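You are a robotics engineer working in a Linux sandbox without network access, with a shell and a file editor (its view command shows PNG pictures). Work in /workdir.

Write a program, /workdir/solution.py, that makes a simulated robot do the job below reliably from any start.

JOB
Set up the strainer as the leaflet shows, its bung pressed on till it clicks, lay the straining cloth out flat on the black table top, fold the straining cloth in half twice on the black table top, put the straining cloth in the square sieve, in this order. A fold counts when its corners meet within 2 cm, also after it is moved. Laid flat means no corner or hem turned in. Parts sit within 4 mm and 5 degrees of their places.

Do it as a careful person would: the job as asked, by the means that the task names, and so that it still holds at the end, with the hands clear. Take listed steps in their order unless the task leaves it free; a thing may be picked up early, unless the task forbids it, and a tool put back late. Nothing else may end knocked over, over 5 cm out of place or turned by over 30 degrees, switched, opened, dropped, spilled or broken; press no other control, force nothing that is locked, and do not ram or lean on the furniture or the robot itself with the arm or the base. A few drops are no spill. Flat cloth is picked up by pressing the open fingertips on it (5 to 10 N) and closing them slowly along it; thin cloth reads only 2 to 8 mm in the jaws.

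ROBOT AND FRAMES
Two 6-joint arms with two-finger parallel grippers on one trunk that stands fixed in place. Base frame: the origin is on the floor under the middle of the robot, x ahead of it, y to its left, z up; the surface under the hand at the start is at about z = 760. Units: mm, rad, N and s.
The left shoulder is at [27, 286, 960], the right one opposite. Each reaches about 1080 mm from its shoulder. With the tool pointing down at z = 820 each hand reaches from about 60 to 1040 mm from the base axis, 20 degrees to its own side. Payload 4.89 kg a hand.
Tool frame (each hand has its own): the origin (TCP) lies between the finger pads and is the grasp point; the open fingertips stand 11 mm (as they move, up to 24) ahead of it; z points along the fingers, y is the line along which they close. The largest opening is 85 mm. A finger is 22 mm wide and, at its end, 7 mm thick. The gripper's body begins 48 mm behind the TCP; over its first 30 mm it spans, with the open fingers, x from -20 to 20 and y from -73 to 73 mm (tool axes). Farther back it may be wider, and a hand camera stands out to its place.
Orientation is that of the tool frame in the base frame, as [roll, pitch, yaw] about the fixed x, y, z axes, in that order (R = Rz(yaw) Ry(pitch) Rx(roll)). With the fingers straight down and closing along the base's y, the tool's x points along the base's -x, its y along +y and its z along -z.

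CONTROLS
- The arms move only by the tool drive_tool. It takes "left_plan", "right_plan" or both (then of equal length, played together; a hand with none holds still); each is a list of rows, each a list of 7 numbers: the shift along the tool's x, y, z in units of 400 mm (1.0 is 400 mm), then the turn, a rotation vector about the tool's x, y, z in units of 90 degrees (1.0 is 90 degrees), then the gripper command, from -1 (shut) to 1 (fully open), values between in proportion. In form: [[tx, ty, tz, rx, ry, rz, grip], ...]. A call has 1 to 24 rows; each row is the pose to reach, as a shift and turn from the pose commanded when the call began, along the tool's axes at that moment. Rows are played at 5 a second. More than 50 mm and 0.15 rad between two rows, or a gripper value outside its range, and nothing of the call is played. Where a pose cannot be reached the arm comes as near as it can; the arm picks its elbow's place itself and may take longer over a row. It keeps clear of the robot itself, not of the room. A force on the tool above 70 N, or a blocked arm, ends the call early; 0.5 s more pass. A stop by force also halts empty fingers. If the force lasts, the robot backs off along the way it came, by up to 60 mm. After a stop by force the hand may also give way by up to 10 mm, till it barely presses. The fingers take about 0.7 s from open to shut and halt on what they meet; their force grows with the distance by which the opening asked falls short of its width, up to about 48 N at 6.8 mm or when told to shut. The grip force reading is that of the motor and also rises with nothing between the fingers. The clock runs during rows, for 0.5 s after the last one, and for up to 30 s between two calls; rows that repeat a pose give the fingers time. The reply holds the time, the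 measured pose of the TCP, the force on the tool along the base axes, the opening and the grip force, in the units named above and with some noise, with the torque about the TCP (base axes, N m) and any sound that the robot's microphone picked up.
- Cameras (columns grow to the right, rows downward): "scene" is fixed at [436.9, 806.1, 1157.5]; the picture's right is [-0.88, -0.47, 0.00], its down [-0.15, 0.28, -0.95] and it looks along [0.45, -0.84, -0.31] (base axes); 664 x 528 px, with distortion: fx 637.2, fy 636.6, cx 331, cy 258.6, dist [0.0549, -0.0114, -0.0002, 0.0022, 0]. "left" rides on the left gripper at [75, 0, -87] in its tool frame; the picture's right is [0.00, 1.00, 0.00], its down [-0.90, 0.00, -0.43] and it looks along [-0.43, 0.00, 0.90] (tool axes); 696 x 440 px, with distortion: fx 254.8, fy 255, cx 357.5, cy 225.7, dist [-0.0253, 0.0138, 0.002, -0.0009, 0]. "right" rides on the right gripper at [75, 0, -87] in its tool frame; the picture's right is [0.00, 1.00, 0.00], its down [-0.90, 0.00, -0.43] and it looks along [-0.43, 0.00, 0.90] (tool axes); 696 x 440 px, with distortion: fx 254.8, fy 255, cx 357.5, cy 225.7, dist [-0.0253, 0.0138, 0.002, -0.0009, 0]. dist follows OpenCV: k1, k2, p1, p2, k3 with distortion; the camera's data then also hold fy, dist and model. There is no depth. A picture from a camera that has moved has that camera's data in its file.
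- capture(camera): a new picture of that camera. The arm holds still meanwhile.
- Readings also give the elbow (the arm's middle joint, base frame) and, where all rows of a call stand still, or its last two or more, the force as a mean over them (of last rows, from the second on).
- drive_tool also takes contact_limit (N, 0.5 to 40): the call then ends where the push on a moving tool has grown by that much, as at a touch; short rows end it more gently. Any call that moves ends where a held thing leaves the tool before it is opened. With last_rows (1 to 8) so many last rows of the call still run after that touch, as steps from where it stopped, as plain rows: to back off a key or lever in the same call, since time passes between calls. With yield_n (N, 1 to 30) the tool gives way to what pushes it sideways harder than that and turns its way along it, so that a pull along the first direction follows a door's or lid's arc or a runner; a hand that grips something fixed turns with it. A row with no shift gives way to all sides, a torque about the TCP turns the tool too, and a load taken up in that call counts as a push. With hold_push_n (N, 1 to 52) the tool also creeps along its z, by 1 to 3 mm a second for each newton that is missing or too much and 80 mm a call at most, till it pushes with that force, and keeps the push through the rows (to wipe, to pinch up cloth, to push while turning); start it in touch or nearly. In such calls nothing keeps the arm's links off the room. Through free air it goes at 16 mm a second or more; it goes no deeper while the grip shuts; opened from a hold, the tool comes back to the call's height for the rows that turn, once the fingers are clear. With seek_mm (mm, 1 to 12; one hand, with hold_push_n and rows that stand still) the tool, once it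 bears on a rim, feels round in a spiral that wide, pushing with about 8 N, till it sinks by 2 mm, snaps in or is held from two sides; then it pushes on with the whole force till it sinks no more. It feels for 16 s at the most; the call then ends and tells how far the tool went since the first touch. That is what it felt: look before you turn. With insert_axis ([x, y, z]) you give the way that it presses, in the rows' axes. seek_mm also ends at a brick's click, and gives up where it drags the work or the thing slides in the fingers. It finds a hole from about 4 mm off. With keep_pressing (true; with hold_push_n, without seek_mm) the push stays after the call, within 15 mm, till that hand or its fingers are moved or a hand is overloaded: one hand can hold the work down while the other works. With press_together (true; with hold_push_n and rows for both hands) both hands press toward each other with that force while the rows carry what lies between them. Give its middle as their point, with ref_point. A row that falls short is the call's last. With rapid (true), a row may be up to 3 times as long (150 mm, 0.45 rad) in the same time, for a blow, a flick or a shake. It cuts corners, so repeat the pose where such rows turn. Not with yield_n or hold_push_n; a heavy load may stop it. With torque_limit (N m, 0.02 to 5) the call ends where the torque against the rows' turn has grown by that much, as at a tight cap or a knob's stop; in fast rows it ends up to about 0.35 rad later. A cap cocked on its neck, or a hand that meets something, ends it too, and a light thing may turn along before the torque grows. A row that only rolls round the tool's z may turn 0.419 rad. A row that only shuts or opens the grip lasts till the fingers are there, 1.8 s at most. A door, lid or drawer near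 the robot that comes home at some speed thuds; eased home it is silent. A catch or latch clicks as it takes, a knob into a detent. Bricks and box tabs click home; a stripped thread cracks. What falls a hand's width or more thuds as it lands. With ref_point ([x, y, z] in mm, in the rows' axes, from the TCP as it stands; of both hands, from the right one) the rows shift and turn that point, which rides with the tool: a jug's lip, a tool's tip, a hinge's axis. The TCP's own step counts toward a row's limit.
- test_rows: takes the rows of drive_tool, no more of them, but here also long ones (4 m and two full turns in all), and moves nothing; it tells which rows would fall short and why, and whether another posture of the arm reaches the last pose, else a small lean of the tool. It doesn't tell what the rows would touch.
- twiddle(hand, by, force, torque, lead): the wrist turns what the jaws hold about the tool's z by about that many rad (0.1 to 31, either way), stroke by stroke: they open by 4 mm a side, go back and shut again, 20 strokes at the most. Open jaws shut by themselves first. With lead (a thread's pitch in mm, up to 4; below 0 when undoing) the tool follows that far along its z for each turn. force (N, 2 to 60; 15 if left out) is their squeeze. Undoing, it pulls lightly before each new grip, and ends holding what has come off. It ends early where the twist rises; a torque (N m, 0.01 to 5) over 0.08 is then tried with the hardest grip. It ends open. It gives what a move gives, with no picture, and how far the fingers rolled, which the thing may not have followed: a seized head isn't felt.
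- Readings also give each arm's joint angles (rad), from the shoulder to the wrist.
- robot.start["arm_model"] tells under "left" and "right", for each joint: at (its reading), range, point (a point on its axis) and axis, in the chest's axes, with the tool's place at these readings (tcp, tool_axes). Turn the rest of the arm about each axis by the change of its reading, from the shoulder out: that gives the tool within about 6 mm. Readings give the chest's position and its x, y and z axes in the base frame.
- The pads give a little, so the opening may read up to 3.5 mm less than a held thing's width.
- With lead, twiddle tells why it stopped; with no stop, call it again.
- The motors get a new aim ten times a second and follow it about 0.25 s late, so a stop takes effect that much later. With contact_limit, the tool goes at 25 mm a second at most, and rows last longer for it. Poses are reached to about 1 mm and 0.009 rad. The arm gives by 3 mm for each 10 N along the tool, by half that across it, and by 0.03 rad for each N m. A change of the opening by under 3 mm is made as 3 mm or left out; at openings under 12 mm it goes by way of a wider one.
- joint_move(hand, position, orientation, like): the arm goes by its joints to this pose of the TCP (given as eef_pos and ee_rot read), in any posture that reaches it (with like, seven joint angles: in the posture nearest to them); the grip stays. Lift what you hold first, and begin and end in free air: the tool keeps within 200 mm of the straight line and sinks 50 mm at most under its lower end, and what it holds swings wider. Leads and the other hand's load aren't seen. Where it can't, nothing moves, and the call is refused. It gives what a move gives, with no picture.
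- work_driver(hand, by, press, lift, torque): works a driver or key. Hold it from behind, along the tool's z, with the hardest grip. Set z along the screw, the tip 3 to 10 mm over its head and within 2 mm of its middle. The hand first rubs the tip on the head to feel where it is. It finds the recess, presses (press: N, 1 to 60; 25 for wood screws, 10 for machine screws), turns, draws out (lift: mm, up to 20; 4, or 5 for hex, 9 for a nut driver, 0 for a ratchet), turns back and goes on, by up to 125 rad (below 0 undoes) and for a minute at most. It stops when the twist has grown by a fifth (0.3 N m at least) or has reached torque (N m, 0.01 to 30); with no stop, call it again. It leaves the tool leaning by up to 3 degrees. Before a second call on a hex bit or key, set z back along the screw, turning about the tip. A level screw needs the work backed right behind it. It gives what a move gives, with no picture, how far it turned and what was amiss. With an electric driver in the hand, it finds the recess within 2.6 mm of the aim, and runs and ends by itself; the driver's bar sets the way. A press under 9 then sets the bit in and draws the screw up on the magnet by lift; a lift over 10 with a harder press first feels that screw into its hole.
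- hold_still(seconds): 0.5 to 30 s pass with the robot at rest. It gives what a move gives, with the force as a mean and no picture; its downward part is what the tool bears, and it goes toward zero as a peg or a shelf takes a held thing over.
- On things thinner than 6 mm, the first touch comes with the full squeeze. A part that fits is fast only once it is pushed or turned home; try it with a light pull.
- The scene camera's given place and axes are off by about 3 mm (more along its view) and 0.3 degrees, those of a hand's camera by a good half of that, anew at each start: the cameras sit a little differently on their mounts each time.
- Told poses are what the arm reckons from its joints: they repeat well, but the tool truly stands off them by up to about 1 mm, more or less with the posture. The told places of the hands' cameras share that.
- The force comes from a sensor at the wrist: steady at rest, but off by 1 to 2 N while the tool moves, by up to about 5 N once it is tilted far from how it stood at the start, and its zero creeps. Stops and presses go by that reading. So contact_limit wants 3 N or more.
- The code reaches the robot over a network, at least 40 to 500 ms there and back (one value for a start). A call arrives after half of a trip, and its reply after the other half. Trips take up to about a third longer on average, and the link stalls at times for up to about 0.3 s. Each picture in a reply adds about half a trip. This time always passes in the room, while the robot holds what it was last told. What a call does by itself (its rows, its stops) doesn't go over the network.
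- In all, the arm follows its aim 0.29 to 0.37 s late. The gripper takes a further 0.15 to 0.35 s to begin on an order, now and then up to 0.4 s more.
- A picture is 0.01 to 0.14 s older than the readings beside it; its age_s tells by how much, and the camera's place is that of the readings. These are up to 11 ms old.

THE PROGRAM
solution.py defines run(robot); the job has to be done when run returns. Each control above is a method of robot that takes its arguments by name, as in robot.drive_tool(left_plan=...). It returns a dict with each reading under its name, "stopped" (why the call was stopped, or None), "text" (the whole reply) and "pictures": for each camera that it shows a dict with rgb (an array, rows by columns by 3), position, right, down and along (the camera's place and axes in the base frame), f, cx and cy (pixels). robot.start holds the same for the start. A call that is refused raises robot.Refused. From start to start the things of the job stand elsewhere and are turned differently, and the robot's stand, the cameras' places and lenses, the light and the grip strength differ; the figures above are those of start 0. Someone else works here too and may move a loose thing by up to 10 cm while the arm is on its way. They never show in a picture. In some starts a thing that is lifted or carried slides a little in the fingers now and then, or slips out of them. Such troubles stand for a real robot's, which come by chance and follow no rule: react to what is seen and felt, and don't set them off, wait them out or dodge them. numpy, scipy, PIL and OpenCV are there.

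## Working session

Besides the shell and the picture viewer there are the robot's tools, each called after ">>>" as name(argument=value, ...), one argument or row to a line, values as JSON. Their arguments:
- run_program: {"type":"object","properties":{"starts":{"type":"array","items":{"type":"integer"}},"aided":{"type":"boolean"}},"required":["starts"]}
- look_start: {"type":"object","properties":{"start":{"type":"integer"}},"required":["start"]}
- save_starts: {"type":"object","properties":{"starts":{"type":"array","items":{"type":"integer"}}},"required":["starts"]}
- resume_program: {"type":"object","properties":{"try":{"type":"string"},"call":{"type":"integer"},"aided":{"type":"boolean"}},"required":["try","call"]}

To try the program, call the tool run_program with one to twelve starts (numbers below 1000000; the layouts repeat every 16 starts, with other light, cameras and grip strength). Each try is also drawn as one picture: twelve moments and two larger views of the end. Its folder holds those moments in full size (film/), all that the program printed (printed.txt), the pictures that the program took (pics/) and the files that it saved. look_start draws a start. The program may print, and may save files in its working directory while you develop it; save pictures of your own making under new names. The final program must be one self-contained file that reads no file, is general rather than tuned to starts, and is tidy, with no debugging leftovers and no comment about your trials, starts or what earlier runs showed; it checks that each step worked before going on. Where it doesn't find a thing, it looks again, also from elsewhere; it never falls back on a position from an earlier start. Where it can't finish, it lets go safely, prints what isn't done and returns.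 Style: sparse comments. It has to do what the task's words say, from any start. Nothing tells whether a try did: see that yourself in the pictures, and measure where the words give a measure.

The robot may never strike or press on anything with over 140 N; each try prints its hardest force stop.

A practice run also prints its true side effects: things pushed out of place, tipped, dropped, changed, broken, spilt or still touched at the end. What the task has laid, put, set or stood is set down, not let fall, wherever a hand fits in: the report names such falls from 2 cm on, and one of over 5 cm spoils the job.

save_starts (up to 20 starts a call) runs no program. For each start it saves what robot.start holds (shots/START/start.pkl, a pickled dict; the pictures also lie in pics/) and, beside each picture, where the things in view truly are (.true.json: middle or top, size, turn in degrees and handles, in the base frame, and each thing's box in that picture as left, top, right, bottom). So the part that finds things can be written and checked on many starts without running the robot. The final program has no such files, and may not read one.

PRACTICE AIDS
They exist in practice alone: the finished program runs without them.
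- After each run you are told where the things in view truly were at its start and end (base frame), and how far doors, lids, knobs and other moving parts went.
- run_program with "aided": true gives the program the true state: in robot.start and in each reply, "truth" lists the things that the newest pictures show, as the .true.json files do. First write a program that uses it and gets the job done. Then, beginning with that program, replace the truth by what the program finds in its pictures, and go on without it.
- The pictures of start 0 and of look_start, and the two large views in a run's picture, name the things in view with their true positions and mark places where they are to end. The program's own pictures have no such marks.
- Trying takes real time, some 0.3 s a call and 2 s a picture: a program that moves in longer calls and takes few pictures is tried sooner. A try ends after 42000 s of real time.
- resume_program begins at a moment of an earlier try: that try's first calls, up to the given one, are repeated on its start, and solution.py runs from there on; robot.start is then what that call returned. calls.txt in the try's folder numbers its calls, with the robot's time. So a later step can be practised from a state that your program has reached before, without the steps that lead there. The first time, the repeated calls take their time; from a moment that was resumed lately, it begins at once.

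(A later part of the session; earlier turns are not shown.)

>>> resume_program(
  try="043_start9",
  call=303,
  aided=true,
)

```text
start 9: the program ran to its end; ended at 618 s after 33 calls; force stops 0; side effects: none; picture: runs/052_start9/film.png
truly, at the start (base frame, mm): straining pan middle [709.0, 381.0, 790.0], turned 85.0 degrees; support bar middle [436.0, -344.0, 781.0], turned -92.0 degrees; support bar middle [481.0, -345.0, 781.0], turned -92.0 degrees; support bar middle [527.0, -347.0, 781.0], turned -92.0 degrees; square sieve middle [721.0, -437.0, 786.0], turned -57.0 degrees; drain bung middle [530.0, 333.0, 772.0], turned -34.0 degrees; straining cloth middle [670.0, -17.0, 781.0], its own corners [[660.0, -47.0, 767.0], [764.0, -8.0, 774.0], [735.0, 29.0, 761.0], [525.0, -21.0, 761.0]], 28% lying open; black table top top [625.0, 50.0, 760.0], turned 0.0 degrees; square sieve top [721.0, -437.0, 772.0], turned -57.0 degrees; sieve board middle [603.0, -349.0, 768.0], turned -92.0 degrees; aluminium guide bar middle [650.0, 580.0, 769.0], turned -2.0 degrees; strainer leaflet middle [916.0, -45.0, 893.0], turned -89.0 degrees
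truly, at the end (base frame, mm): straining pan middle [709.0, 381.0, 790.0], turned 85.0 degrees; support bar middle [780.0, 375.0, 803.0], turned -95.0 degrees; support bar middle [710.0, 381.0, 803.0], turned -95.0 degrees; support bar middle [640.0, 386.0, 803.0], turned -95.0 degrees; square sieve middle [709.0, 380.0, 827.0], turned -95.0 degrees; straining cloth middle [712.0, 377.0, 816.0], its own corners [[779.0, 296.0, 814.0], [777.0, 297.0, 813.0], [780.0, 291.0, 823.0], [779.0, 299.0, 816.0]], 26% lying open; black table top top [625.0, 50.0, 760.0], turned 0.0 degrees; square sieve top [709.0, 380.0, 813.0], turned 85.0 degrees; aluminium guide bar middle [650.0, 580.0, 769.0], turned -2.0 degrees; sieve board middle [603.0, -349.0, 768.0], turned -92.0 degrees
```

```bash
cd /workdir; dev/show 240
```

```text
052_start9
[6 581s p3] side 85.2 [[1, 6, 1], [-9, 2, 1], [-1, 2, 10], [1, 10, 3]] gap 13
[10 587s p4] touch 40.3 [[1, 6, 1], [-9, 2, 1], [-1, 2, 10], [1, 10, 3]] gap 13
[10 587s p4] d [ 0.75  0.1  -0.81]
[12 591s p5] shut 2.5 [[12, 5, 1], [1, 0, 1], [10, 0, 11], [11, 8, 2]] gap 13
[13 591s p6] shut 2.5 [[12, 5, 1], [1, 0, 1], [10, 0, 11], [11, 8, 2]] gap 13
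[15 592s p7] up 2.5 [[11, 5, 1], [1, 0, 1], [9, 0, 10], [11, 8, 2]] gap 13
[17 597s p8] lifted 2.5 [[-52, 10, 28], [-63, 13, 29], [-22, -2, 35], [-38, 11, 30]] gap 44
[18 597s p9] lifted 2.5 [[-40, 9, 27], [-48, 11, 28], [-9, -2, 36], [-25, 11, 30]] gap 42
[21 604s p10] in 2.5 [[223, 318, 44], [214, 321, 45], [249, 305, 51], [236, 320, 46]] gap 39
[23 607s p11] in 2.5 [[221, 314, 48], [216, 314, 48], [230, 305, 56], [222, 319, 49]] gap 18
[25 610s p12] in 2.5 [[180, 315, 54], [177, 316, 53], [180, 310, 64], [179, 318, 56]] gap 13
[27 612s p13] in 2.5 [[180, 315, 54], [177, 317, 53], [180, 310, 63], [179, 318, 56]] gap 13
[29 614s p14] in 2.5 [[179, 316, 54], [177, 317, 53], [180, 311, 63], [179, 319, 56]] gap 12
[32 618s p15] released 30.4 [[179, 316, 54], [177, 317, 53], [180, 311, 63], [179, 319, 56]] gap 12
[33 618s p16] released 30.4 [[179, 316, 54], [177, 317, 53], [180, 311, 63], [179, 319, 56]] gap 12
```

View /workdir/tmp/a.png

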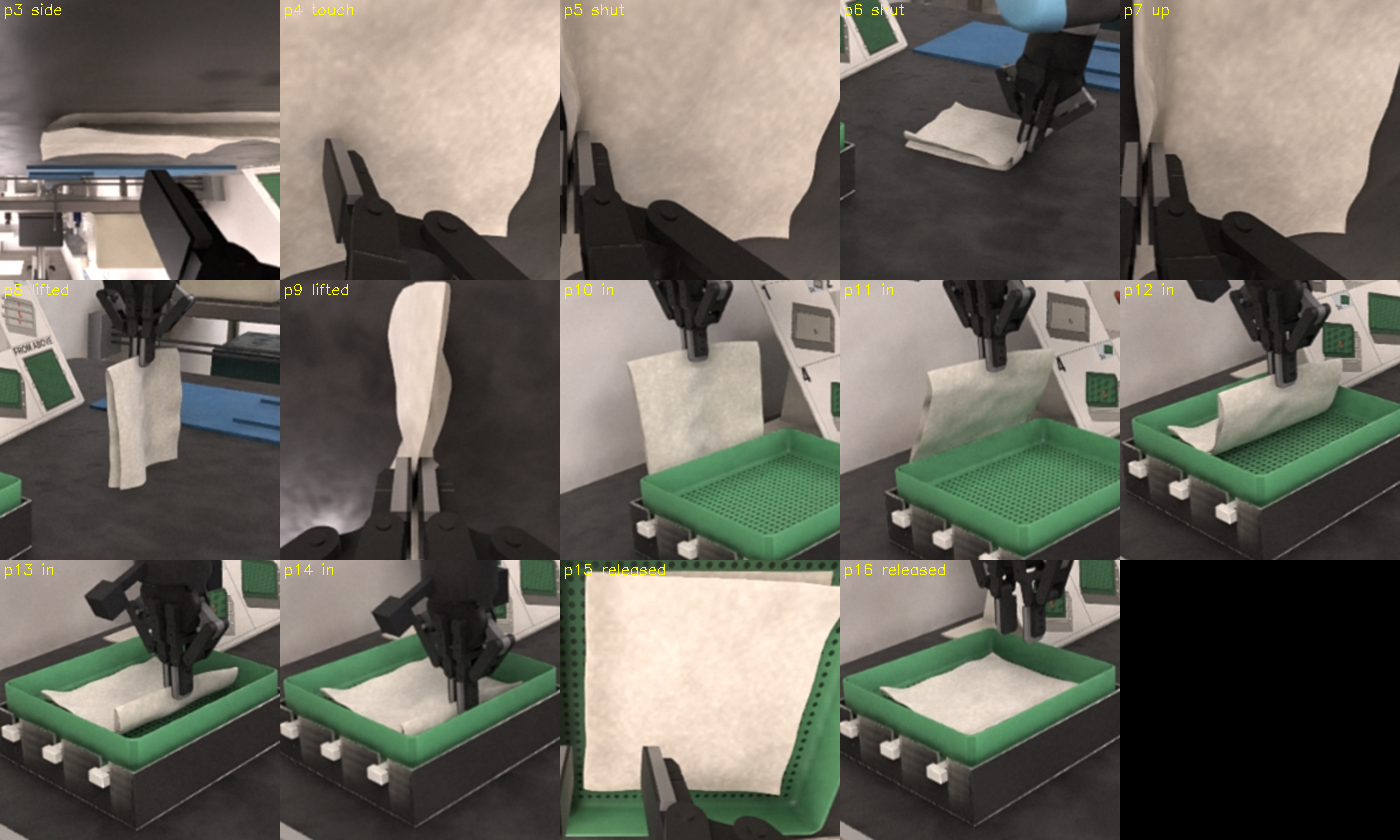

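```bash
cd /workdir
for d in 043_start9 043_start10 045_start3; do echo == $d; grep -A12 "ACT fold" runs/$d/log.txt | grep -v ">> " | cut -c1-190 | head -34; done
```

```text
== 043_start9
[242 459s p62] ACT fold 1
[248 483s p62] pinched [('right', 1.9), ('left', 1.9)]
[250 489s p62] span 274.8341762103917
[251 489s p63]    truth [[555, -96, 799], [561, -97, 797], [571, 215, 800], [556, 214, 799]] 955.0 0.07 [  6 312  15 310]
[259 504s p64]    truth [[591, -96, 761], [594, -98, 763], [594, 218, 768], [593, 214, 761]] 770.0 0.51 [  4 316   8 310]
[260 504s p65]    truth [[591, -96, 761], [594, -98, 763], [594, 218, 768], [593, 214, 761]] 770.0 0.51 [  4 316   8 310]
[260 504s p65] quad [[434.0, -99.0], [594.0, -102.0], [595.0, 219.0], [434.0, 219.0]] [160. 321. 160. 318.] [1. 4. 1. 1.] 3.1 0.518 0.0
[260 504s p65] ACT fold 2
[271 512s p65] the cloth: the right hand can't get there
[277 522s p66]    truth [[591, -96, 761], [594, -98, 763], [594, 218, 768], [593, 214, 761]] 770.0 0.51 [  4 316   8 310]
--
[278 522s p67] ACT fold 2
[286 544s p67] pinched [('right', 4.7), ('left', 4.0)]
[288 550s p67] span 114.86065133921177
[289 550s p68]    truth [[545, -10, 787], [538, -17, 793], [570, -16, 793], [559, -7, 789]] 949.0 0.07 [11 32 14 14]
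[296 564s p68] the cloth: the right hand can't get there
[302 570s p69]    truth [[601, -14, 761], [591, -18, 761], [599, -18, 770], [601, -10, 763]] 779.0 0.27 [10 12 10  4]
[303 570s p70]    truth [[601, -14, 761], [591, -18, 761], [599, -18, 770], [601, -10, 763]] 779.0 0.27 [10 12 10  4]
[303 570s p70] quad [[442.0, -21.0], [602.0, -22.0], [599.0, 141.0], [439.0, 139.0]] [160. 163. 160. 160.] [3. 5. 4. 3.] 4.2 0.267 0.0
[303 570s p70] ACT transfer
[309 583s p70] the cloth: stopped in row 7 (left hand): the held thing left the tool; the commanded pose is now the measured one
== 043_start10
[276 586s p66] ACT fold 1
[282 624s p66] pinched [('right', 2.4), ('left', 1.5)]
[284 629s p66] span 273.6583409016119
[285 629s p67]    truth [[554, 186, 797], [551, -127, 797], [559, -132, 796], [563, 181, 800]] 953.0 0.07 [313   9 313  10]
--
[294 645s p69] ACT fold 2
[301 652s p69] the cloth: the right hand can't get there
--
[308 662s p71] ACT fold 2
[315 691s p71] pinched [('right', 3.6), ('left', 2.4)]
[317 698s p71] span 107.64707965750496
[318 698s p72]    truth [[554, -16, 790], [549, -12, 791], [540, -18, 794], [564, -15, 796]] 949.0 0.06 [ 6 11 24 11]
== 045_start3
[238 438s p62] ACT fold 1
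[244 466s p62] pinched [('right', 2.1), ('left', 1.8)]
[246 472s p62] span 269.8054654140768
[247 472s p63]    truth [[560, 208, 796], [567, -94, 798], [569, -97, 797], [560, 214, 796]] 954.0 0.05 [302   3 311   6]
[255 487s p64]    truth [[597, 212, 763], [596, -101, 765], [598, -97, 765], [597, 216, 764]] 770.0 0.51 [313   4 313   4]
[256 487s p65]    truth [[597, 212, 763], [596, -101, 765], [598, -97, 765], [597, 216, 764]] 770.0 0.51 [313   4 313   4]
[256 487s p65] quad [[441.0, -102.0], [599.0, -102.0], [598.0, 217.0], [439.0, 215.0]] [158. 319. 160. 316.] [2. 1. 1. 2.] 1.9 0.517 0.0
[256 487s p65] ACT fold 2
[263 515s p65] pinched [('right', 3.1), ('left', 3.8)]
[265 522s p65] span 109.44256316884652
[266 522s p66]    truth [[573, -19, 795], [549, -18, 796], [556, -29, 809], [574, -21, 796]] 951.0 0.06 [24 18 23  2]
[274 537s p67]    truth [[599, -19, 764], [599, -16, 761], [580, -31, 761], [596, -21, 764]] 778.0 0.28 [ 4 24 19  3]
[275 537s p68]    truth [[599, -19, 764], [599, -16, 761], [580, -31, 761], [596, -21, 764]] 778.0 0.28 [ 4 24 19  3]
[275 537s p68] quad [[440.0, -18.0], [601.0, -25.0], [606.0, 136.0], [443.0, 138.0]] [161. 160. 164. 156.] [2. 5. 2. 2.] 7.3 0.268 0.0
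[275 537s p68] ACT transfer
[282 583s p68] pinched [('left', 2.1)]
[284 587s p69]    truth [[610, -21, 825], [596, -34, 822], [585, -15, 829], [602, -4, 839]] 1017.0 0.09 [19 23 22 23]
[286 592s p70]    truth [[684, 198, 908], [668, 212, 903], [685, 228, 910], [698, 207, 925]] 1102.0 0.09 [21 24 28 23]
[293 612s p71]    truth [[734, 223, 829], [727, 233, 814], [738, 264, 813], [753, 219, 836]] 846.0 0.24 [19 32 52 20]
[293 612s p71] in sieve [162.75 156.03] 0.9175509025435155 0.0 (array([5.45, 0.96, 2.27, 6.23]), 13.647737158492895)
```

```bash
cd /workdir; sed -n 1,330p dev/f_strainer.py
```

```text
# ---------------------------------------------------------------- the job

class Bench:
    """Finding things, and the grasps that all parts share."""

    def __init__(self, robot):
        self.table = Table()
        self.arms = Arms(robot, self.table)
        self.pan = self.sieve = self.sighting = self.lead = None

    def overview(self, shift=0.0):
        views = []
        for x, lean in ((400.0, -0.1), (690.0, 0.0)):
            self.arms.move_all({h: [(at(self.arms.pos(h), max(self.arms.pos(h)[2], TABLE + 300)),),
                                    ([x + shift, y + shift, TABLE + 440], down(0, lean), 85.0)]
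                                for h, y in zip(HANDS, (260, -210))}, 48.0)
            views += [self.arms.look(h) for h in HANDS]
        return views

    def survey(self):
        table = self.table
        for shift in (0.0, 60.0, -50.0):
            views = self.overview(shift)
            pan = search_pan(views)
            if pan is not None and table.find_top(views) and table.find_board(views) and table.find_leaflet(views):
                break
        else:
            raise GiveUp("the table, the pan, the board or the leaflet can't be seen")
        self.set_pan(pan)
        table.trim_top()
        self.note_loose_things(views)
        return views

    def note_loose_things(self, views):
        table = self.table
        sieve = search_sieve(views, table.grid)
        if sieve is not None:
            self.mark_sieve(sieve)
        cloth = table.cloth_in(views)
        if cloth is not None:
            table.things["cloth"] = morph(cloth, cv2.MORPH_DILATE, 1), CLOTH_HEAP

    def set_pan(self, pose):
        self.pan = pose
        grid = self.table.grid
        outer, inner = (grid.polygon(square(pose, pose[2], PAN_SIDE + extra)) for extra in (2, -12))
        self.table.things.update(pan=(outer, PAN_HEIGHT), walls=(outer & ~inner, PAN_HEIGHT))

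    def mark_sieve(self, pose):
        self.table.mark("sieve", square(pose, pose[3], SIEVE_SIDE + 2), pose[2] - TABLE + 2)

    def pan_point(self, x=0.0, y=0.0, z=0.0):
        return at(self.pan, TABLE) + turn(UP * self.pan[2]) @ [x, y, z]

    def calibrate_on_pan(self):
        """Measures the pan from several sides, and with it how the left camera sits on its hand."""
        arms = self.arms
        for _ in range(3):
            rim = self.pan_point(z=PAN_HEIGHT)
            radial = bearing(rim - arms.base["left"])
            views = [arms.inspect("left", rim, radial + h, height, ahead)
                     for h, height, ahead in ((0.1, 300, 50), (1.6, 250, 30), (-1.3, 260, 30), (-1.3, 170, 40))]
            pose, mount, share = fit_outline(views, [v.grey for v in views], pan_outline, self.pan, [20, 20, 0.2], 2,
                                             (9, 4, 2.5, 2), arms.mount["left"])
            notches = notch_evidence(views, pose)
            print("pan", pose, mount, share, notches)
            if share > 0.8 and abs(notches) > 1.5:
                pose[2] = wrap(pose[2] + (notches < 0) * np.pi / 2, np.pi)
                arms.mount["left"] = mount
                return self.set_pan(pose)
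            self.search_for_pan()
        raise GiveUp("the pan can't be made out")

    def search_for_pan(self):
        pose = search_pan(self.overview(np.random.uniform(-40, 40)))
        if pose is not None:
            self.set_pan(pose)

    def recheck_pan(self, view):
        """Follows small shifts of the pan; a large one is a mishap."""
        for reaches in ((4, 2.5, 2), (14, 7, 3, 2)):
            pose, _, share = fit_outline([view], [view.grey], pan_outline, self.pan, [3, 3, 0.03], 2, reaches)
            if share > 0.7:
                break
        print("recheck", pose - self.pan, share)
        if share < 0.55:
            raise PanMoved("the pan isn't where it was")
        self.set_pan(pose)

    def best_pose(self, hand, options, opening, without):
        """Of (position, rotation, merit) the best one that the hand reaches without touching anything else."""
        arms, points = self.arms, gripper_points(opening)
        maps = [self.table.heights(without, margin) for margin in (0, 6, 15)]
        best = None
        for p, R, merit, *rest in options:
            slack = min(arms.slack(hand, p, R), arms.slack(hand, p + UP * 110, R))
            clear = [arms.clearance(p, R, points, heights) > -1.5 for heights in maps]
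            score = merit + min(slack, 40) / 40 + 3 * clear[0] + sum(clear)
            hard = arms.clearance(p, R, points, self.table.heights(without + ("cloth",))) if not clear[0] else 0
            if slack > 0 and hard > -1.5 and (best is None or score > best[0]):
                best = score, p, R, *rest
        return None if best is None else best[1:]

    def grasp(self, hand, p, R, opening, shut, widths, still_there=None):
        """Goes down to p with the fingers open, shuts them, and checks that they hold something of that width."""
        arms = self.arms
        arms.travel(hand, p + UP * 32, R, opening)
        if still_there and not still_there(arms.look(hand)):
            raise Mishap("it has been moved")
        touched = arms.move(hand, p, R, step=5.0, contact_limit=6)
        if touched and arms.pos(hand)[2] > p[2] + 6:
            arms.move(hand, p + UP * 50)
            raise Mishap("the fingers met something on the way down")
        if touched:
            arms.move(hand, arms.pos(hand) + UP * 0.8)
        arms.jaws(hand, shut)
        if not widths[0] < arms.width(hand) < widths[1]:
            arms.jaws(hand, opening)
            arms.move(hand, p + UP * 50)
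            raise Mishap("the fingers didn't get hold of it")

    def let_go(self, hand, opening, rise=45.0):
        arms = self.arms
        arms.jaws(hand, opening)
        arms.load[hand] = np.zeros((0, 3))
        arms.move(hand, arms.pos(hand) - arms.rot(hand)[:, 2] * rise, step=20.0)

    def set_down(self, hand, p, R, opening):
        """Lowers what the hand holds till it stands, about at the pose p, and lets go."""
        arms = self.arms
        arms.travel(hand, p + UP * 14, R, step=32.0)
        arms.move(hand, p - UP * 8, R, step=4.0, contact_limit=4)
        self.let_go(hand, opening)

    def free_spot(self, size, yaws, without=(), near=(480.0, 0.0), hands=HANDS):
        """The place and yaw for a rectangle on the bare table, within the hands' reach and near a given place."""
        grid, room = self.table.grid, self.table.room(without).astype(np.float32)
        reach = np.max([np.linalg.norm(grid.xy - self.arms.base[h][:2], axis=2) for h in hands], axis=0)
        cost = 0.03 * np.linalg.norm(grid.xy - near[:2], axis=2)
        cost += np.maximum(reach - 760, 0) + np.maximum(340 - grid.xy[..., 0], 0)
        half = norm(size) / 2 + grid.step
        window = Grid((-half, -half), (half, half), grid.step)
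        best = None
        for k, yaw in enumerate(yaws):
            kernel = window.polygon(square((0, 0), yaw, *size)).astype(np.uint8)
            taken = cv2.filter2D((room == 0).astype(np.float32), -1, kernel / kernel.sum())
            score = np.minimum(cv2.erode(room, kernel), 30) - 300 * taken - cost - 0.5 * k
            cell = np.unravel_index(np.argmax(score), grid.shape)
            if best is None or score[cell] > best[0]:
                best = score[cell], grid.place(cell), yaw
        return best[1:]

    def recover(self):
        """After a mishap: sets down whatever a hand still holds, and lifts both hands clear."""
        arms = self.arms
        arms.rest()
        for hand in HANDS:
            try:
                if len(arms.load[hand]):
                    self.lead = arms.pos(hand) + arms.rot(hand) @ arms.load[hand].mean(0)
                if len(arms.load[hand]) and arms.width(hand) > 0.6 and arms.asked[hand] < arms.width(hand):
                    p, R = arms.pos(hand), arms.rot(hand)
                    load = arms.load[hand] @ R.T
                    middle, size, angle = cv2.minAreaRect(load[:, :2].astype(np.float32))
                    spot, _ = self.free_spot(np.array(size) + 60, [np.radians(angle)], near=p, hands=(hand,))
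                    self.set_down(hand, at(spot - middle, TABLE - load[:, 2].min()), R, arms.width(hand) + 16)
                    self.lead = spot
            except Mishap as mishap:
                print("while setting down:", mishap)
            arms.load[hand] = np.zeros((0, 3))
            try:
                if arms.asked[hand] < 14:
                    arms.jaws(hand, arms.width(hand) + 14)
                arms.move(hand, at(arms.pos(hand), max(arms.pos(hand)[2], TABLE + 150)), step=25.0)
            except Mishap as mishap:
                print("while lifting clear:", mishap)

    def persist(self, what, step, tries):
        """Repeats a step till it reports that its work is done."""
        for _ in range(tries):
            try:
                if step():
                    print("done:", what)
                    return
            except Mishap as mishap:
                print(f"{what}: {mishap}")
                self.recover()
                self.sighting = None
                if isinstance(mishap, PanMoved):
                    self.search_for_pan()
                    self.calibrate_on_pan()
        raise GiveUp(f"no success with {what}")


class Strainer(Bench):
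    """The leaflet's steps: bung, bars, sieve."""

    def __init__(self, robot):
        super().__init__(robot)
        self.filled, self.misses, self.strays = set(), [], []
        self.pressed = False

    def look_round(self):
        views = self.overview(np.random.uniform(-40, 40))
        self.note_loose_things(views)
        return views

    def nearer_hand(self, p, reach=860):
        return "left" if norm((p[:3] - self.arms.base["left"])[:2]) < reach or p[1] > -60 else "right"

    # ------------------------------------------------------------ bung

    def measure_bung(self, hand, near):
        """The bung's middle, the direction of its closed end, and a picture from above."""
        radial = bearing(near - self.arms.base[hand])
        views = [self.arms.inspect(hand, near, radial, 230, 100)]
        outline = red_blob(views[0], near)
        if outline is not None:
            near = views[0].on_plane(outline.mean(0), near[2])
        views.append(self.arms.inspect(hand, near, radial, 180, 0))
        found = fit_bung(views, near) or fit_bung(views[1:], near)
        if found is None:
            raise Mishap("the bung isn't where it was")
        centre, axis = found
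        if centre[2] < TABLE + BUNG_SIZE / 2 + 5 and not self.table.grid.value(self.table.things["pan"][0], centre)[0]:
            centre = views[1].on_plane(views[1].project(centre), TABLE + BUNG_SIZE / 2)
        view = views[1]
        if axis[2] < 0.5:
            view = self.arms.inspect(hand, centre, radial + wrap(bearing(axis) - radial, np.pi), 160, 110)
            axis = axis * np.sign(axis @ (view.pos - centre))
        return centre, -axis if shows_hole(view, centre, axis) else axis, views[1]

    def take_bung(self, hand, centre, view, frames, bite):
        """Grips the bung in the best of some (rotation, merit), keeping the fingertips off the cloth."""
        arms, options = self.arms, []
        light = np.log(whiteness(view) + 20)
        for R, merit in frames:
            p = centre - R[:, 2] * (tip_length(BUNG_SIZE) - bite)
            feet = box_corners(np.linspace(-13, 13, 7), (-27, -22, -18, -15, 15, 18, 22, 27), (0,))
            feet = at(centre, TABLE + 6) + feet @ turn(UP * heading_of(R)).T
            swing = abs(wrap(heading_of(R) - heading_of(arms.rot(hand))))
            options.append((p, R, merit - 0.1 * swing - 12 * view.sample(light, feet).mean()))
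        pose = self.best_pose(hand, options, 36, ("bung", "pan", "cloth"))
        if pose is None:
            return None
        self.grasp(hand, *pose, 36, 17, (19.5, 26))
        p, R = arms.pos(hand), arms.rot(hand)
        held = R.T @ (centre - p) * [1, 0, 1]
        arms.load[hand] = held + box_corners((-12, 12), (-12, 12), (-12, 12)) @ R
        arms.move(hand, p + UP * 25, step=12.0)
        return held

    def put_bung_down(self, hand, held, frames):
        place = at(self.free_spot(np.array([90.0, 90.0]), [0.0])[0], TABLE + BUNG_SIZE / 2)
        options = []
        for swing in np.radians(np.arange(-180, 180, 15)):
            for R in (turn(UP * swing) @ R for R in frames):
                options.append((place - R @ held, R, -0.2 * abs(wrap(heading_of(R) - heading_of(self.arms.rot(hand))))))
        pose = self.best_pose(hand, options, 36, ())
        if pose is None:
            raise Mishap("no way to set the bung down")
        self.set_down(hand, *pose, 44)
        return place

    def turn_bung(self, hand, centre, axis, view):
        """Gives a bung that isn't upright a quarter turn, or else brings it to where there is room for that."""
        lying = abs(axis[2]) < 0.5
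        headings = bearing(axis) + np.array([0, np.pi]) if lying else np.radians(np.arange(-180, 180, 20))
        frames = [(down(h, lean), 0.0) for h in headings for lean in (0.58, -0.99)
                  if not lying or lean * (toward(h) @ axis) < 0]
        held = self.take_bung(hand, centre, view, frames, 2.0)
        if held is not None:
            R = self.arms.rot(hand)
            return self.put_bung_down(hand, held, [turn(unit(np.cross(UP, R[:, 2])) * np.pi / 2) @ R])
        held = self.take_bung(hand, centre, view, [(down(h, lean), -abs(lean)) for h in headings for lean in (0, 0.3, -0.3)], 5.0)
        if held is None:
            raise Mishap("no way to reach the bung")
        return self.put_bung_down(hand, held, [self.arms.rot(hand)])

    def press_bung(self, held):
        """Sets the held bung on the nipple and pushes till it clicks."""
        arms = self.arms
        grip = arms.rot("left")
        nipple = self.pan_point(z=NIPPLE_TOP + BUNG_SIZE / 2)
        options = []
        for swing in np.radians(np.arange(-180, 180, 15)):
            R = turn(UP * swing) @ grip
            options.append((nipple - R @ held, R, -0.2 * abs(wrap(heading_of(R) - bearing(nipple - arms.base["left"])))))
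        pose = self.best_pose("left", options, 40, ("pan",))
        if pose is None:
            raise Mishap("no way to reach the nipple")
        p, R = pose
        arms.travel("left", p + UP * 130, R, step=36.0)
        self.recheck_pan(arms.look("left"))
        p = self.pan_point(z=NIPPLE_TOP + BUNG_SIZE / 2) - R @ held
        arms.move("left", p + UP * 8, R, step=30.0)
        arms.settle("left", p + UP * 8, R)
        arms.sounds = ""
        arms.move("left", p - UP * 16, R, step=3.0, contact_limit=6)
        print("touch", arms.pos("left") - p, arms.force("left"))
        arms.load["left"] = np.zeros((0, 3))
        if not self.clicked():
            seek = {"seek_mm": 4} if arms.pos("left")[2] > p[2] - 3 else {}
            arms.play({"left": [(arms.pos("left"), arms.rot("left"), 0.0)] * 8},
                      hold_push_n=45, insert_axis=(R.T @ -UP).tolist(), **seek)
        print("pushed", arms.pos("left") - p, arms.force("left"))
        self.let_go("left", 40, 70)

    def clicked(self):
        return "snap" in self.arms.sounds or "click" in self.arms.sounds

    def push_bung_home(self, centre):
        """Presses on the bung's top with the shut fingertips."""
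        arms = self.arms
        top = centre + UP * (BUNG_SIZE / 2 + tip_length(0))
        options = [(top, down(h), -abs(wrap(h - heading_of(arms.rot("left"))))) for h in np.radians(np.arange(0, 360, 15))]
        pose = self.best_pose("left", options, 0, ("pan",))
        if pose is None:
            raise Mishap("no way to reach the nipple")
        arms.travel("left", top + UP * 60, pose[1], 0.0)
        arms.move("left", top + UP * 6, pose[1], step=25.0)
        arms.settle("left", top + UP * 6, pose[1])
        arms.move("left", top - UP * 8, pose[1], step=3.0, contact_limit=6)
        arms.play({"left": [(arms.pos("left"), arms.rot("left"), 0.0)] * 15}, hold_push_n=52)
        print("pressed", arms.pos("left") - top, arms.force("left"))
        arms.move("left", top + UP * 60, step=20.0)

    def fit_bung_step(self):
        if self.sighting is None:
```

```bash
cd /workdir; sed -n 330,720p dev/f_strainer.py
```

```text
        if self.sighting is None:
            self.sighting = search_bung(self.look_round(), self.table.grid)
            if self.sighting is None:
                return False
        near, self.sighting = self.sighting, None
        hand = self.nearer_hand(near)
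        centre, axis, view = self.measure_bung(hand, near)
        print("bung", centre, axis, centre - self.pan_point())
        if axis[2] < 0.5:
            self.sighting = self.turn_bung(hand, centre, axis, view)
            return False
        if norm((centre - self.pan_point())[:2]) < 100:
            self.recheck_pan(view)
        if norm((centre - self.pan_point())[:2]) < 5:
            if centre[2] < TABLE + BUNG_SEAT + 4 and (self.clicked() or self.pressed):
                return True
            self.push_bung_home(centre)
            self.pressed = True
        else:
            frames = [(down(h, lean), -2 * lean) for h in np.radians(np.arange(-180, 180, 15)) for lean in (0, 0.15, 0.3)]
            held = self.take_bung(hand, centre, view, frames, 2.0)
            if held is None:
                raise Mishap("no way to reach the bung")
            if hand == "right":
                self.sighting = self.put_bung_down(hand, held, [self.arms.rot(hand)])
                return False
            self.press_bung(held)
        self.sighting = self.pan_point(z=BUNG_SEAT)
        return False

    # ------------------------------------------------------------ bars

    def seat(self, notch):
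        return self.pan_point(0, NOTCHES[notch], NOTCH_FLOOR + BAR_HEIGHT / 2)

    def loose_bars(self, view, z, near=None):
        """The bars in a picture that aren't in their notches."""
        table = self.table
        window = () if near is None else (near[:2] - 280, near[:2] + 280)
        return [b for b in search_bars(view, z, *window)
                if table.grid.value(table.top & (table.leaflet == 0), b)[0]
                and all(norm(view.on_plane(view.project(b[:3]), self.seat(n)[2]) - self.seat(n)) > 25 for n in self.filled)]

    def find_bar(self):
        """A loose bar: where one was last lost, else on the rails, else anywhere."""
        arms, table = self.arms, self.table
        board = table.grid.xy[table.things["board"][0]]
        places = [(board[board[:, 0] < board[:, 0].min() + 200].mean(0), "right", BAR_ON_RAILS)]
        if self.lead is not None:
            places.insert(0, (self.lead, self.nearer_hand(at(self.lead, TABLE)), TABLE + 12))
        self.lead = None
        for place, hand, z in places:
            view = arms.inspect(hand, at(place, z), bearing(at(place, z) - arms.base[hand]) * (z < BAR_ON_RAILS), 340, 70)
            bars = [b for b in self.loose_bars(view, z, place) if not self.missed(b) and bar_clarity(view, b) > 0.25]
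            if bars:
                return min(bars, key=lambda b: b[0] if z == BAR_ON_RAILS else norm(b[:2] - place[:2]))
        self.filled = self.seated_bars()
        if len(self.filled) == 3:
            return None
        bars = [(bar_clarity(v, b) - self.missed(b), b) for v in self.look_round()
                for z in (TABLE + 12, TABLE + 50) for b in self.loose_bars(v, z)]
        return max(bars, key=lambda b: b[0])[1] if bars else None

    def missed(self, bar):
        return sum(norm(bar[:2] - miss[:2]) < 25 for miss in self.misses)

    def measure_bar(self, hand, near):
        """A bar's pose, seen from its side and from above, and whether it lies flat. Other bars go on the map."""
        arms = self.arms
        radial = bearing(near[:3] - arms.base[hand])
        across = radial + wrap(near[3] + np.pi / 2 - radial, np.pi)
        levels = (near[2], TABLE + 8, TABLE + 38, TABLE + 66)
        views = [arms.inspect(hand, near[:3], across, 215, 100)]
        found = next((bars for bars in (self.loose_bars(views[0], z, near) for z in levels) if bars), None)
        if found is None:
            self.misses.append(near)
            raise Mishap("the bar isn't where it was")
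        first, *others = sorted(found, key=lambda b: norm(b[:2] - near[:2]))
        across = radial + wrap(first[3] + np.pi / 2 - radial, np.pi)
        views.append(arms.inspect(hand, first[:3], across, 190, 0))

        def starts():
            yield first
            for z in levels:
                for second in self.loose_bars(views[1], z, first):
                    if abs(wrap(second[3] - first[3], np.pi)) < 0.4 and norm(second[:2] - first[:2]) < 70:
                        yield from (bar_from_ends(views, [first, second]) + [0, 0, 0, 0, k] for k in (0, 0.12, -0.12))

        pose, share = first, 0.0
        for start in starts():
            fit = fit_outline(views, [whiteness(v) for v in views], bar_outline, start, [20, 20, 15, 0.2, 0.2], 3, (12, 6, 3, 2))
            if fit[2] > share and TABLE < fit[0][2] < TABLE + 100:
                pose, _, share = fit
            if share > 0.88:
                break
        print("bar", pose, share)
        if share < 0.45 or share < 0.8 and bar_clarity(views[0], pose) < 0.15:
            self.misses.append(near)
            raise Mishap("the bar can't be made out")
        if hand == "right" and share > 0.9 and not arms.mount[hand].any() and abs(pose[2] - BAR_ON_RAILS) < 8:
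            pose = self.calibrate_on_bar(views, pose, across)
        self.note_bars(others, pose)
        return pose, share > 0.88 and abs(pose[4]) < 0.05

    def note_bars(self, seen, replaced=None):
        """Puts loose bars on the map, in place of those that were noted near a pose."""
        self.strays = [b for b in self.strays if replaced is None or norm(b[:2] - replaced[:2]) > 130] + list(seen)
        taken = [self.table.grid.polygon(square(b, b[3], BAR_LENGTH, BAR_WIDTH)) for b in self.strays]
        height = max([b[2] - TABLE + BAR_HEIGHT / 2 for b in self.strays], default=0.0)
        self.table.things["bars"] = np.any(taken + [np.zeros_like(self.table.top)], axis=0), height

    def calibrate_on_bar(self, views, pose, across):
        """A bar on its rails lies at a known height, which tells how the right camera sits on its hand."""
        radial = bearing(pose[:3] - self.arms.base["right"])
        views = views + [self.arms.inspect("right", pose[:3], across + 1.5 * np.sign(radial - across + 1e-6), 240, 60)]
        start = np.r_[pose[:2], BAR_ON_RAILS, pose[3], 0]
        fitted, mount, share = fit_outline(views, [whiteness(v) for v in views], bar_outline, start,
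                                           [20, 20, 0.3, 0.2, 0.002], 3, (9, 4, 2.5, 2), np.zeros(6))
        print("calibrated", fitted, mount * [1, 1, 1, 1000, 1000, 1000], share)
        if share < 0.85:
            return pose
        self.arms.mount["right"] = mount
        return fitted

    def bar_grips(self, pose):
        """Tool poses on a bar: best a little off its middle, so that the camera sees the nearer head."""
        for flip in (0, np.pi):
            frame = bar_frame(pose) @ turn(UP * flip)
            for lean, roll in ((0, 0), (0.15, 0), (0, 0.35), (0, -0.35)):
                R = frame @ down(0, lean, roll)
                z = tip_length(BAR_WIDTH) * np.cos(lean) + 11 * np.sin(lean) - BAR_HEIGHT / 2 + 1.2 + 14 * abs(roll)
                for x in (30, 55, 85):
                    p = pose[:3] + frame @ [-x - z * np.tan(lean), -z * np.tan(roll), z]
                    yield p, R, -0.06 * x - 4 * lean - 15 * abs(roll), down(0, lean).T, x < 60 and roll == 0

    def take_bar(self, hand, pose, flat):
        """The held bar's middle and axes in the tool's frame, and whether that grip will do for the notches."""
        grip = (self.best_pose(hand, self.bar_grips(pose), 28, ("board", "pan"))
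                or self.best_pose(hand, self.bar_grips(pose), 20, ("board", "pan", "bars")))
        if grip is None:
            self.misses.append(pose)
            raise Mishap("no way to reach the bar")
        p, R, frame, neat = grip
        if flat:
            self.grasp(hand, p, R, 28, 0, (7, 13), lambda view: self.bar_fit(view, pose)[1] > 0.5)
        else:
            self.grasp(hand, p + R[:, 2] * 3, R, 32, 0, (7, 17))
        centre = self.arms.rot(hand).T @ (pose[:3] - self.arms.pos(hand)) * [1, 0, 1]
        self.arms.load[hand] = centre + box_corners(np.linspace(-121, 121, 13), (-10, 10), (-6, 5)) @ frame.T
        self.arms.move(hand, self.arms.pos(hand) + UP * 30, step=15.0)
        return centre, frame, neat and flat

    def bar_fit(self, view, pose):
        """Fits a bar that lies under the camera, starting from where its near head shows."""
        axis = bar_frame(pose)[:, 0] * np.sign(bar_frame(pose)[:, 0] @ view.tool[:, 0])
        xs = BAR_LENGTH / 2 + np.arange(-26, 26.0)
        line = pose[:3] + np.outer(xs, axis) + UP * BAR_HEIGHT / 2
        level = np.log(view.sample(whiteness(view), line) + 20)
        fall = (level[:-3] - level[3:]) * view.sees(line)[3:]
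        if fall.max() < 0.15:
            return pose, 0.0
        start = np.r_[pose[:3] + axis * (xs[np.argmax(fall)] + 1.5 - BAR_LENGTH / 2), pose[3:]]
        pose, _, share = fit_outline([view], [whiteness(view)], bar_outline, start, [4, 4, 3, 0.02, 0.05], 3, (12, 6, 3, 2))
        return pose, share

    def bar_in_hand(self, view, centre, frame):
        """The held bar's middle and axes in the tool's frame, as the picture shows them."""
        p, R = self.arms.pos("left"), self.arms.rot("left")
        axis = R @ frame[:, 0]
        start = np.r_[p + R @ centre, bearing(axis), -np.arcsin(axis[2])]
        pose, share = self.bar_fit(view, start)
        print("in hand", R.T @ (pose[:3] - p) - centre, np.degrees(pose[3:] - start[3:]), share)
        if share < 0.55:
            raise Mishap("the bar has slid in the fingers")
        return R.T @ (pose[:3] - p), R.T @ bar_frame(pose)

    def insert_bar(self, notch, centre, frame):
        """Slides the bar sideways on the rim under a light push till it sinks into its notches."""
        arms = self.arms

        def tool_pose(flip):
            target = turn(UP * (self.pan[2] + flip))
            R = target @ frame.T
            return self.seat(notch) - R @ centre, R, target

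        def ease(flip):
            p, R, _ = tool_pose(flip)
            slack = min(arms.slack("left", p, R), arms.slack("left", p + UP * 130, R))
            return min(slack, 40) - 4 * abs(wrap(heading_of(R) - heading_of(arms.rot("left"))))

        flip, rim = max((0, np.pi), key=ease), PAN_HEIGHT - NOTCH_FLOOR
        p, R, _ = tool_pose(flip)
        arms.travel("left", p + UP * 110, R, step=36.0)
        for along, sweep in ((0, 0), (0, 1.6), (0, -2.6), (1.5, 2.6), (-1.5, -2.6), (0, 4)):
            view = arms.look("left")
            self.recheck_pan(view)
            centre, frame = self.bar_in_hand(view, centre, frame)
            p, R, axes = tool_pose(flip)
            if sweep:
                arms.move("left", p + axes @ [along, 0, rim + 3], R, step=10.0)
                aside = sweep * np.interp(np.arange(24), [0, 3, 8, 18, 23], [0, 0.1, 1, -1, 0])
                arms.play({"left": [(p + axes @ [along, y, rim + 3], R, 0.0) for y in aside]},
                          hold_push_n=3, insert_axis=(R.T @ -UP).tolist())
                print("insert", along, sweep, axes.T @ (arms.pos("left") - p), arms.force("left"), arms.torque("left"))
                if arms.pos("left")[2] < p[2] + rim - 2:
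                    arms.move("left", at(arms.pos("left"), p[2] - 4), step=3.0, contact_limit=7)
                print("  down", axes.T @ (arms.pos("left") - p), arms.force("left"), arms.torque("left"))
                if arms.pos("left")[2] < p[2] + 5:
                    return self.let_go("left", 22, 50)
            arms.move("left", p + UP * (rim + 14), R, step=25.0)
        raise Mishap("the bar doesn't go into its notches")

    def seated_bars(self):
        """Which notches hold a bar, going by two pictures of the pan."""
        radial = bearing(self.pan_point() - self.arms.base["left"])
        across = radial + wrap(self.pan[2] + np.pi / 2 - radial, np.pi)
        views = [self.arms.inspect("left", self.pan_point(z=PAN_HEIGHT), across, 260, ahead) for ahead in (100, 10)]
        self.recheck_pan(views[1])
        seated = set()
        for notch in range(3):
            start = np.r_[self.seat(notch), self.pan[2], 0]
            pose, _, share = fit_outline(views, [whiteness(v) for v in views], bar_outline, start,
                                         [3, 3, 5, 0.02, 0.05], 3, (4, 2.5, 2))
            print("seated?", notch, pose - start, share)
            if share > 0.55 and norm(pose[:3] - start[:3]) < 4.5 and abs(pose[4]) < 0.03:
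                seated.add(notch)
        return seated

    def fit_bars_step(self):
        arms = self.arms
        if len(self.filled) == 3:
            self.filled = self.seated_bars()
            return len(self.filled) == 3
        near, self.sighting = self.find_bar() if self.sighting is None else self.sighting, None
        if near is None:
            return False
        hand = self.nearer_hand(near, 800)
        self.lead = near
        centre, frame, neat = self.take_bar(hand, *self.measure_bar(hand, near))
        if hand == "left" and neat:
            notch = min(set(range(3)) - self.filled)
            self.insert_bar(notch, centre, frame)
            self.filled.add(notch)
            self.lead = None
            return False
        side = np.sign(wrap(bearing(arms.rot(hand) @ frame[:, 0])))
        spot, yaw = self.free_spot(np.array([BAR_LENGTH, 70]), side * np.radians([90, 70, 110, 45, 20]))
        # Let go aslant, a bar that may be on its side comes to lie flat.
        R = turn(UP * yaw) @ turn([0 if neat else -0.7 * side, 0, 0]) @ frame.T
        self.set_down(hand, at(spot, TABLE + (BAR_HEIGHT / 2 if neat else 16)) - R @ centre, R, 28 if neat else 19)
        self.sighting = np.r_[spot, TABLE + BAR_HEIGHT / 2, yaw, 0]
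        self.note_bars([self.sighting])
        return False

    # ------------------------------------------------------------ sieve

    def measure_sieve(self, hand, near):
        arms = self.arms
        radial = bearing(near[:3] - arms.base[hand])
        views = [arms.inspect(hand, near[:3], radial, 300, 90)]
        found = search_sieve(views, self.table.grid)
        if found is None:
            raise Mishap("the sieve isn't where it was")
        if norm(found[:2] - near[:2]) > 25:
            near = found
        views.append(arms.inspect(hand, near[:3], radial + 0.8, 240, 10))
        pose, _, share = fit_outline(views, [greenness(v) for v in views], sieve_outline, near,
                                     [20, 20, 15, 0.2, 0.1, 0.1], 2, (16, 8, 4, 2.5))
        print("sieve", pose, share)
        if share < 0.6:
            raise Mishap("the sieve can't be made out")
        self.mark_sieve(pose)
        return pose

    def sieve_grips(self, pose):
        """Tool poses on the middle of each wall, with the sieve's axes seen from that wall."""
        for wall in range(4):
            frame = sieve_frame(pose) @ turn(UP * wall * np.pi / 2)
            for heading in (np.pi / 2, -np.pi / 2):
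                p = pose[:3] + frame @ [SIEVE_SIDE / 2 - SIEVE_WALL / 2, 0, tip_length(0) - SIEVE_BITE]
                yield p, frame @ down(heading), frame

    def take_sieve(self, hand, pose):
        """Grips the wall from which the sieve can be brought to its next place."""
        options = []
        self.relay = self.free_spot(np.full(2, SIEVE_SIDE + 10), np.radians([0, 15, -15, 30, -30, 45]), ("sieve",))
        for p, R, frame in self.sieve_grips(pose):
            held = R.T @ (pose[:3] - p), R.T @ frame
            ahead = self.sieve_target(hand, *held)
            if ahead is not None:
                swing = abs(wrap(heading_of(R) - heading_of(ahead[1])))
                options.append((p, R, ahead[2] - 0.15 * swing + (p[2] - pose[2]) / 20, held))
        grip = self.best_pose(hand, options, 30, ("sieve", "board", "pan", "walls"))
        if grip is None:
            return None
        p, R, (centre, frame) = grip

        def still_there(view):
            now, _, share = fit_outline([view], [greenness(view)], sieve_outline, pose, [3, 3, 3, 0.02, 0.02, 0.02], 2, (9, 4, 2.5))
            print("still", now - pose, share)
            return share > 0.7

        self.grasp(hand, p, R, 30, 0, (0.4, 8), still_there)
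        centre = centre + R.T @ (p - self.arms.pos(hand)) * [1, 0, 1]
        edge = np.linspace(-105, 105, 8)
        self.arms.load[hand] = centre + box_corners(edge, edge, (-SIEVE_HEIGHT - 6, 0)) @ frame.T
        del self.table.things["sieve"]
        self.arms.move(hand, self.arms.pos(hand) + UP * 35, step=12.0)
        return centre, frame

    def sieve_target(self, hand, centre, frame):
        """The best tool pose, and its merit, for setting the sieve down: in the pan, or where the left hand gets at it."""
        arms = self.arms
        if hand == "left":
            place, yaw = self.pan_point(z=NOTCH_FLOOR + BAR_HEIGHT + SIEVE_HEIGHT), self.pan[2]
        else:
            place, yaw = at(self.relay[0], TABLE + SIEVE_HEIGHT), self.relay[1]
        heights, points = self.table.heights(("pan", "walls", "sieve", "cloth"), 12), gripper_points(30)
        options = []
        for k in range(4):
            R = turn(UP * (yaw + k * np.pi / 2)) @ frame.T
            p = place - R @ centre
            slack = min(arms.slack(hand, p, R), arms.slack(hand, p + UP * 110, R))
            if slack > 0 and arms.clearance(p, R, points, heights) > 0:
                options.append((p, R, min(slack, 60) / 60 - norm((p - arms.base[hand])[:2]) / 1000))
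        return max(options, key=lambda o: o[2]) if options else None

    def insert_sieve(self, centre, frame):
        """Lowers the sieve where it goes deepest: it may have sagged in the fingers."""
        arms = self.arms
        p, R, _ = self.sieve_target("left", centre, frame)
        arms.travel("left", p + UP * 60 + unit(at(R @ centre, 0)) * 36, R, step=30.0)
        view = arms.look("left")
        view.clear[morph(view.tint(1) > 0.09, cv2.MORPH_DILATE, 6)] = 0
        self.recheck_pan(view)
        p, R, _ = self.sieve_target("left", centre, frame)
        above = PAN_HEIGHT - NOTCH_FLOOR - BAR_HEIGHT + 22

        def lower(nudge):
            q = p + R @ [*nudge, 0]
            arms.move_all({"left": [(at(arms.pos("left"), max(arms.pos("left")[2], p[2] + above)),), (q + UP * above, R)]}, 20.0)
            arms.move("left", q - UP * 4, R, step=3.0, contact_limit=5)
            print("insert", nudge, arms.pos("left") - q, arms.force("left"), arms.torque("left"))
            return arms.pos("left")[2] - p[2]

        stops = {}
        for nudge in ((0, 0), (4, 0), (-4, 0), (0, 4), (0, -4)):
            stops[nudge] = lower(nudge)
            if stops[nudge] < 4:
                break
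        else:
            lower(min(stops, key=lambda nudge: stops[nudge] + 0.5 * norm(nudge)))
        self.let_go("left", 18, 50)

    def fit_sieve_step(self):
        if self.sighting is None:
            self.sighting = search_sieve(self.look_round(), self.table.grid)
            if self.sighting is None:
                return False
        near, self.sighting = self.sighting, None
        hand = self.nearer_hand(near, 800)
        pose = self.measure_sieve(hand, near)
        place = self.pan_point(z=NOTCH_FLOOR + BAR_HEIGHT + SIEVE_HEIGHT)
        print("sieve off", pose[:3] - place, np.degrees(wrap(pose[3] - self.pan[2], np.pi / 2)))
        if norm(pose[:2] - place[:2]) < 3.0 and abs(pose[2] - place[2]) < 3.5 and norm(pose[4:6]) < 0.025:
            self.sieve = pose
            return True
        held = self.take_sieve(hand, pose)
        if held is None:
            raise Mishap("no way to reach the sieve")
        if hand == "left":
            self.insert_sieve(*held)
            self.sighting = np.r_[place, self.pan[2], 0, 0]
        else:
            p, R, _ = self.sieve_target(hand, *held)
            self.set_down(hand, p, R, 30)
            self.sighting = np.r_[p + R @ held[0], self.relay[1], 0, 0]
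        self.mark_sieve(self.sighting)
        return False

    def set_up(self):
        views = self.survey()
        self.calibrate_on_pan()
        self.sighting = search_bung(views, self.table.grid)
        self.persist("the bung", self.fit_bung_step, 8)
        self.persist("the bars", self.fit_bars_step, 20)
        self.table.things.pop("bars", None)
        self.sighting = search_sieve(views, self.table.grid)
        self.persist("the sieve", self.fit_sieve_step, 10)
```

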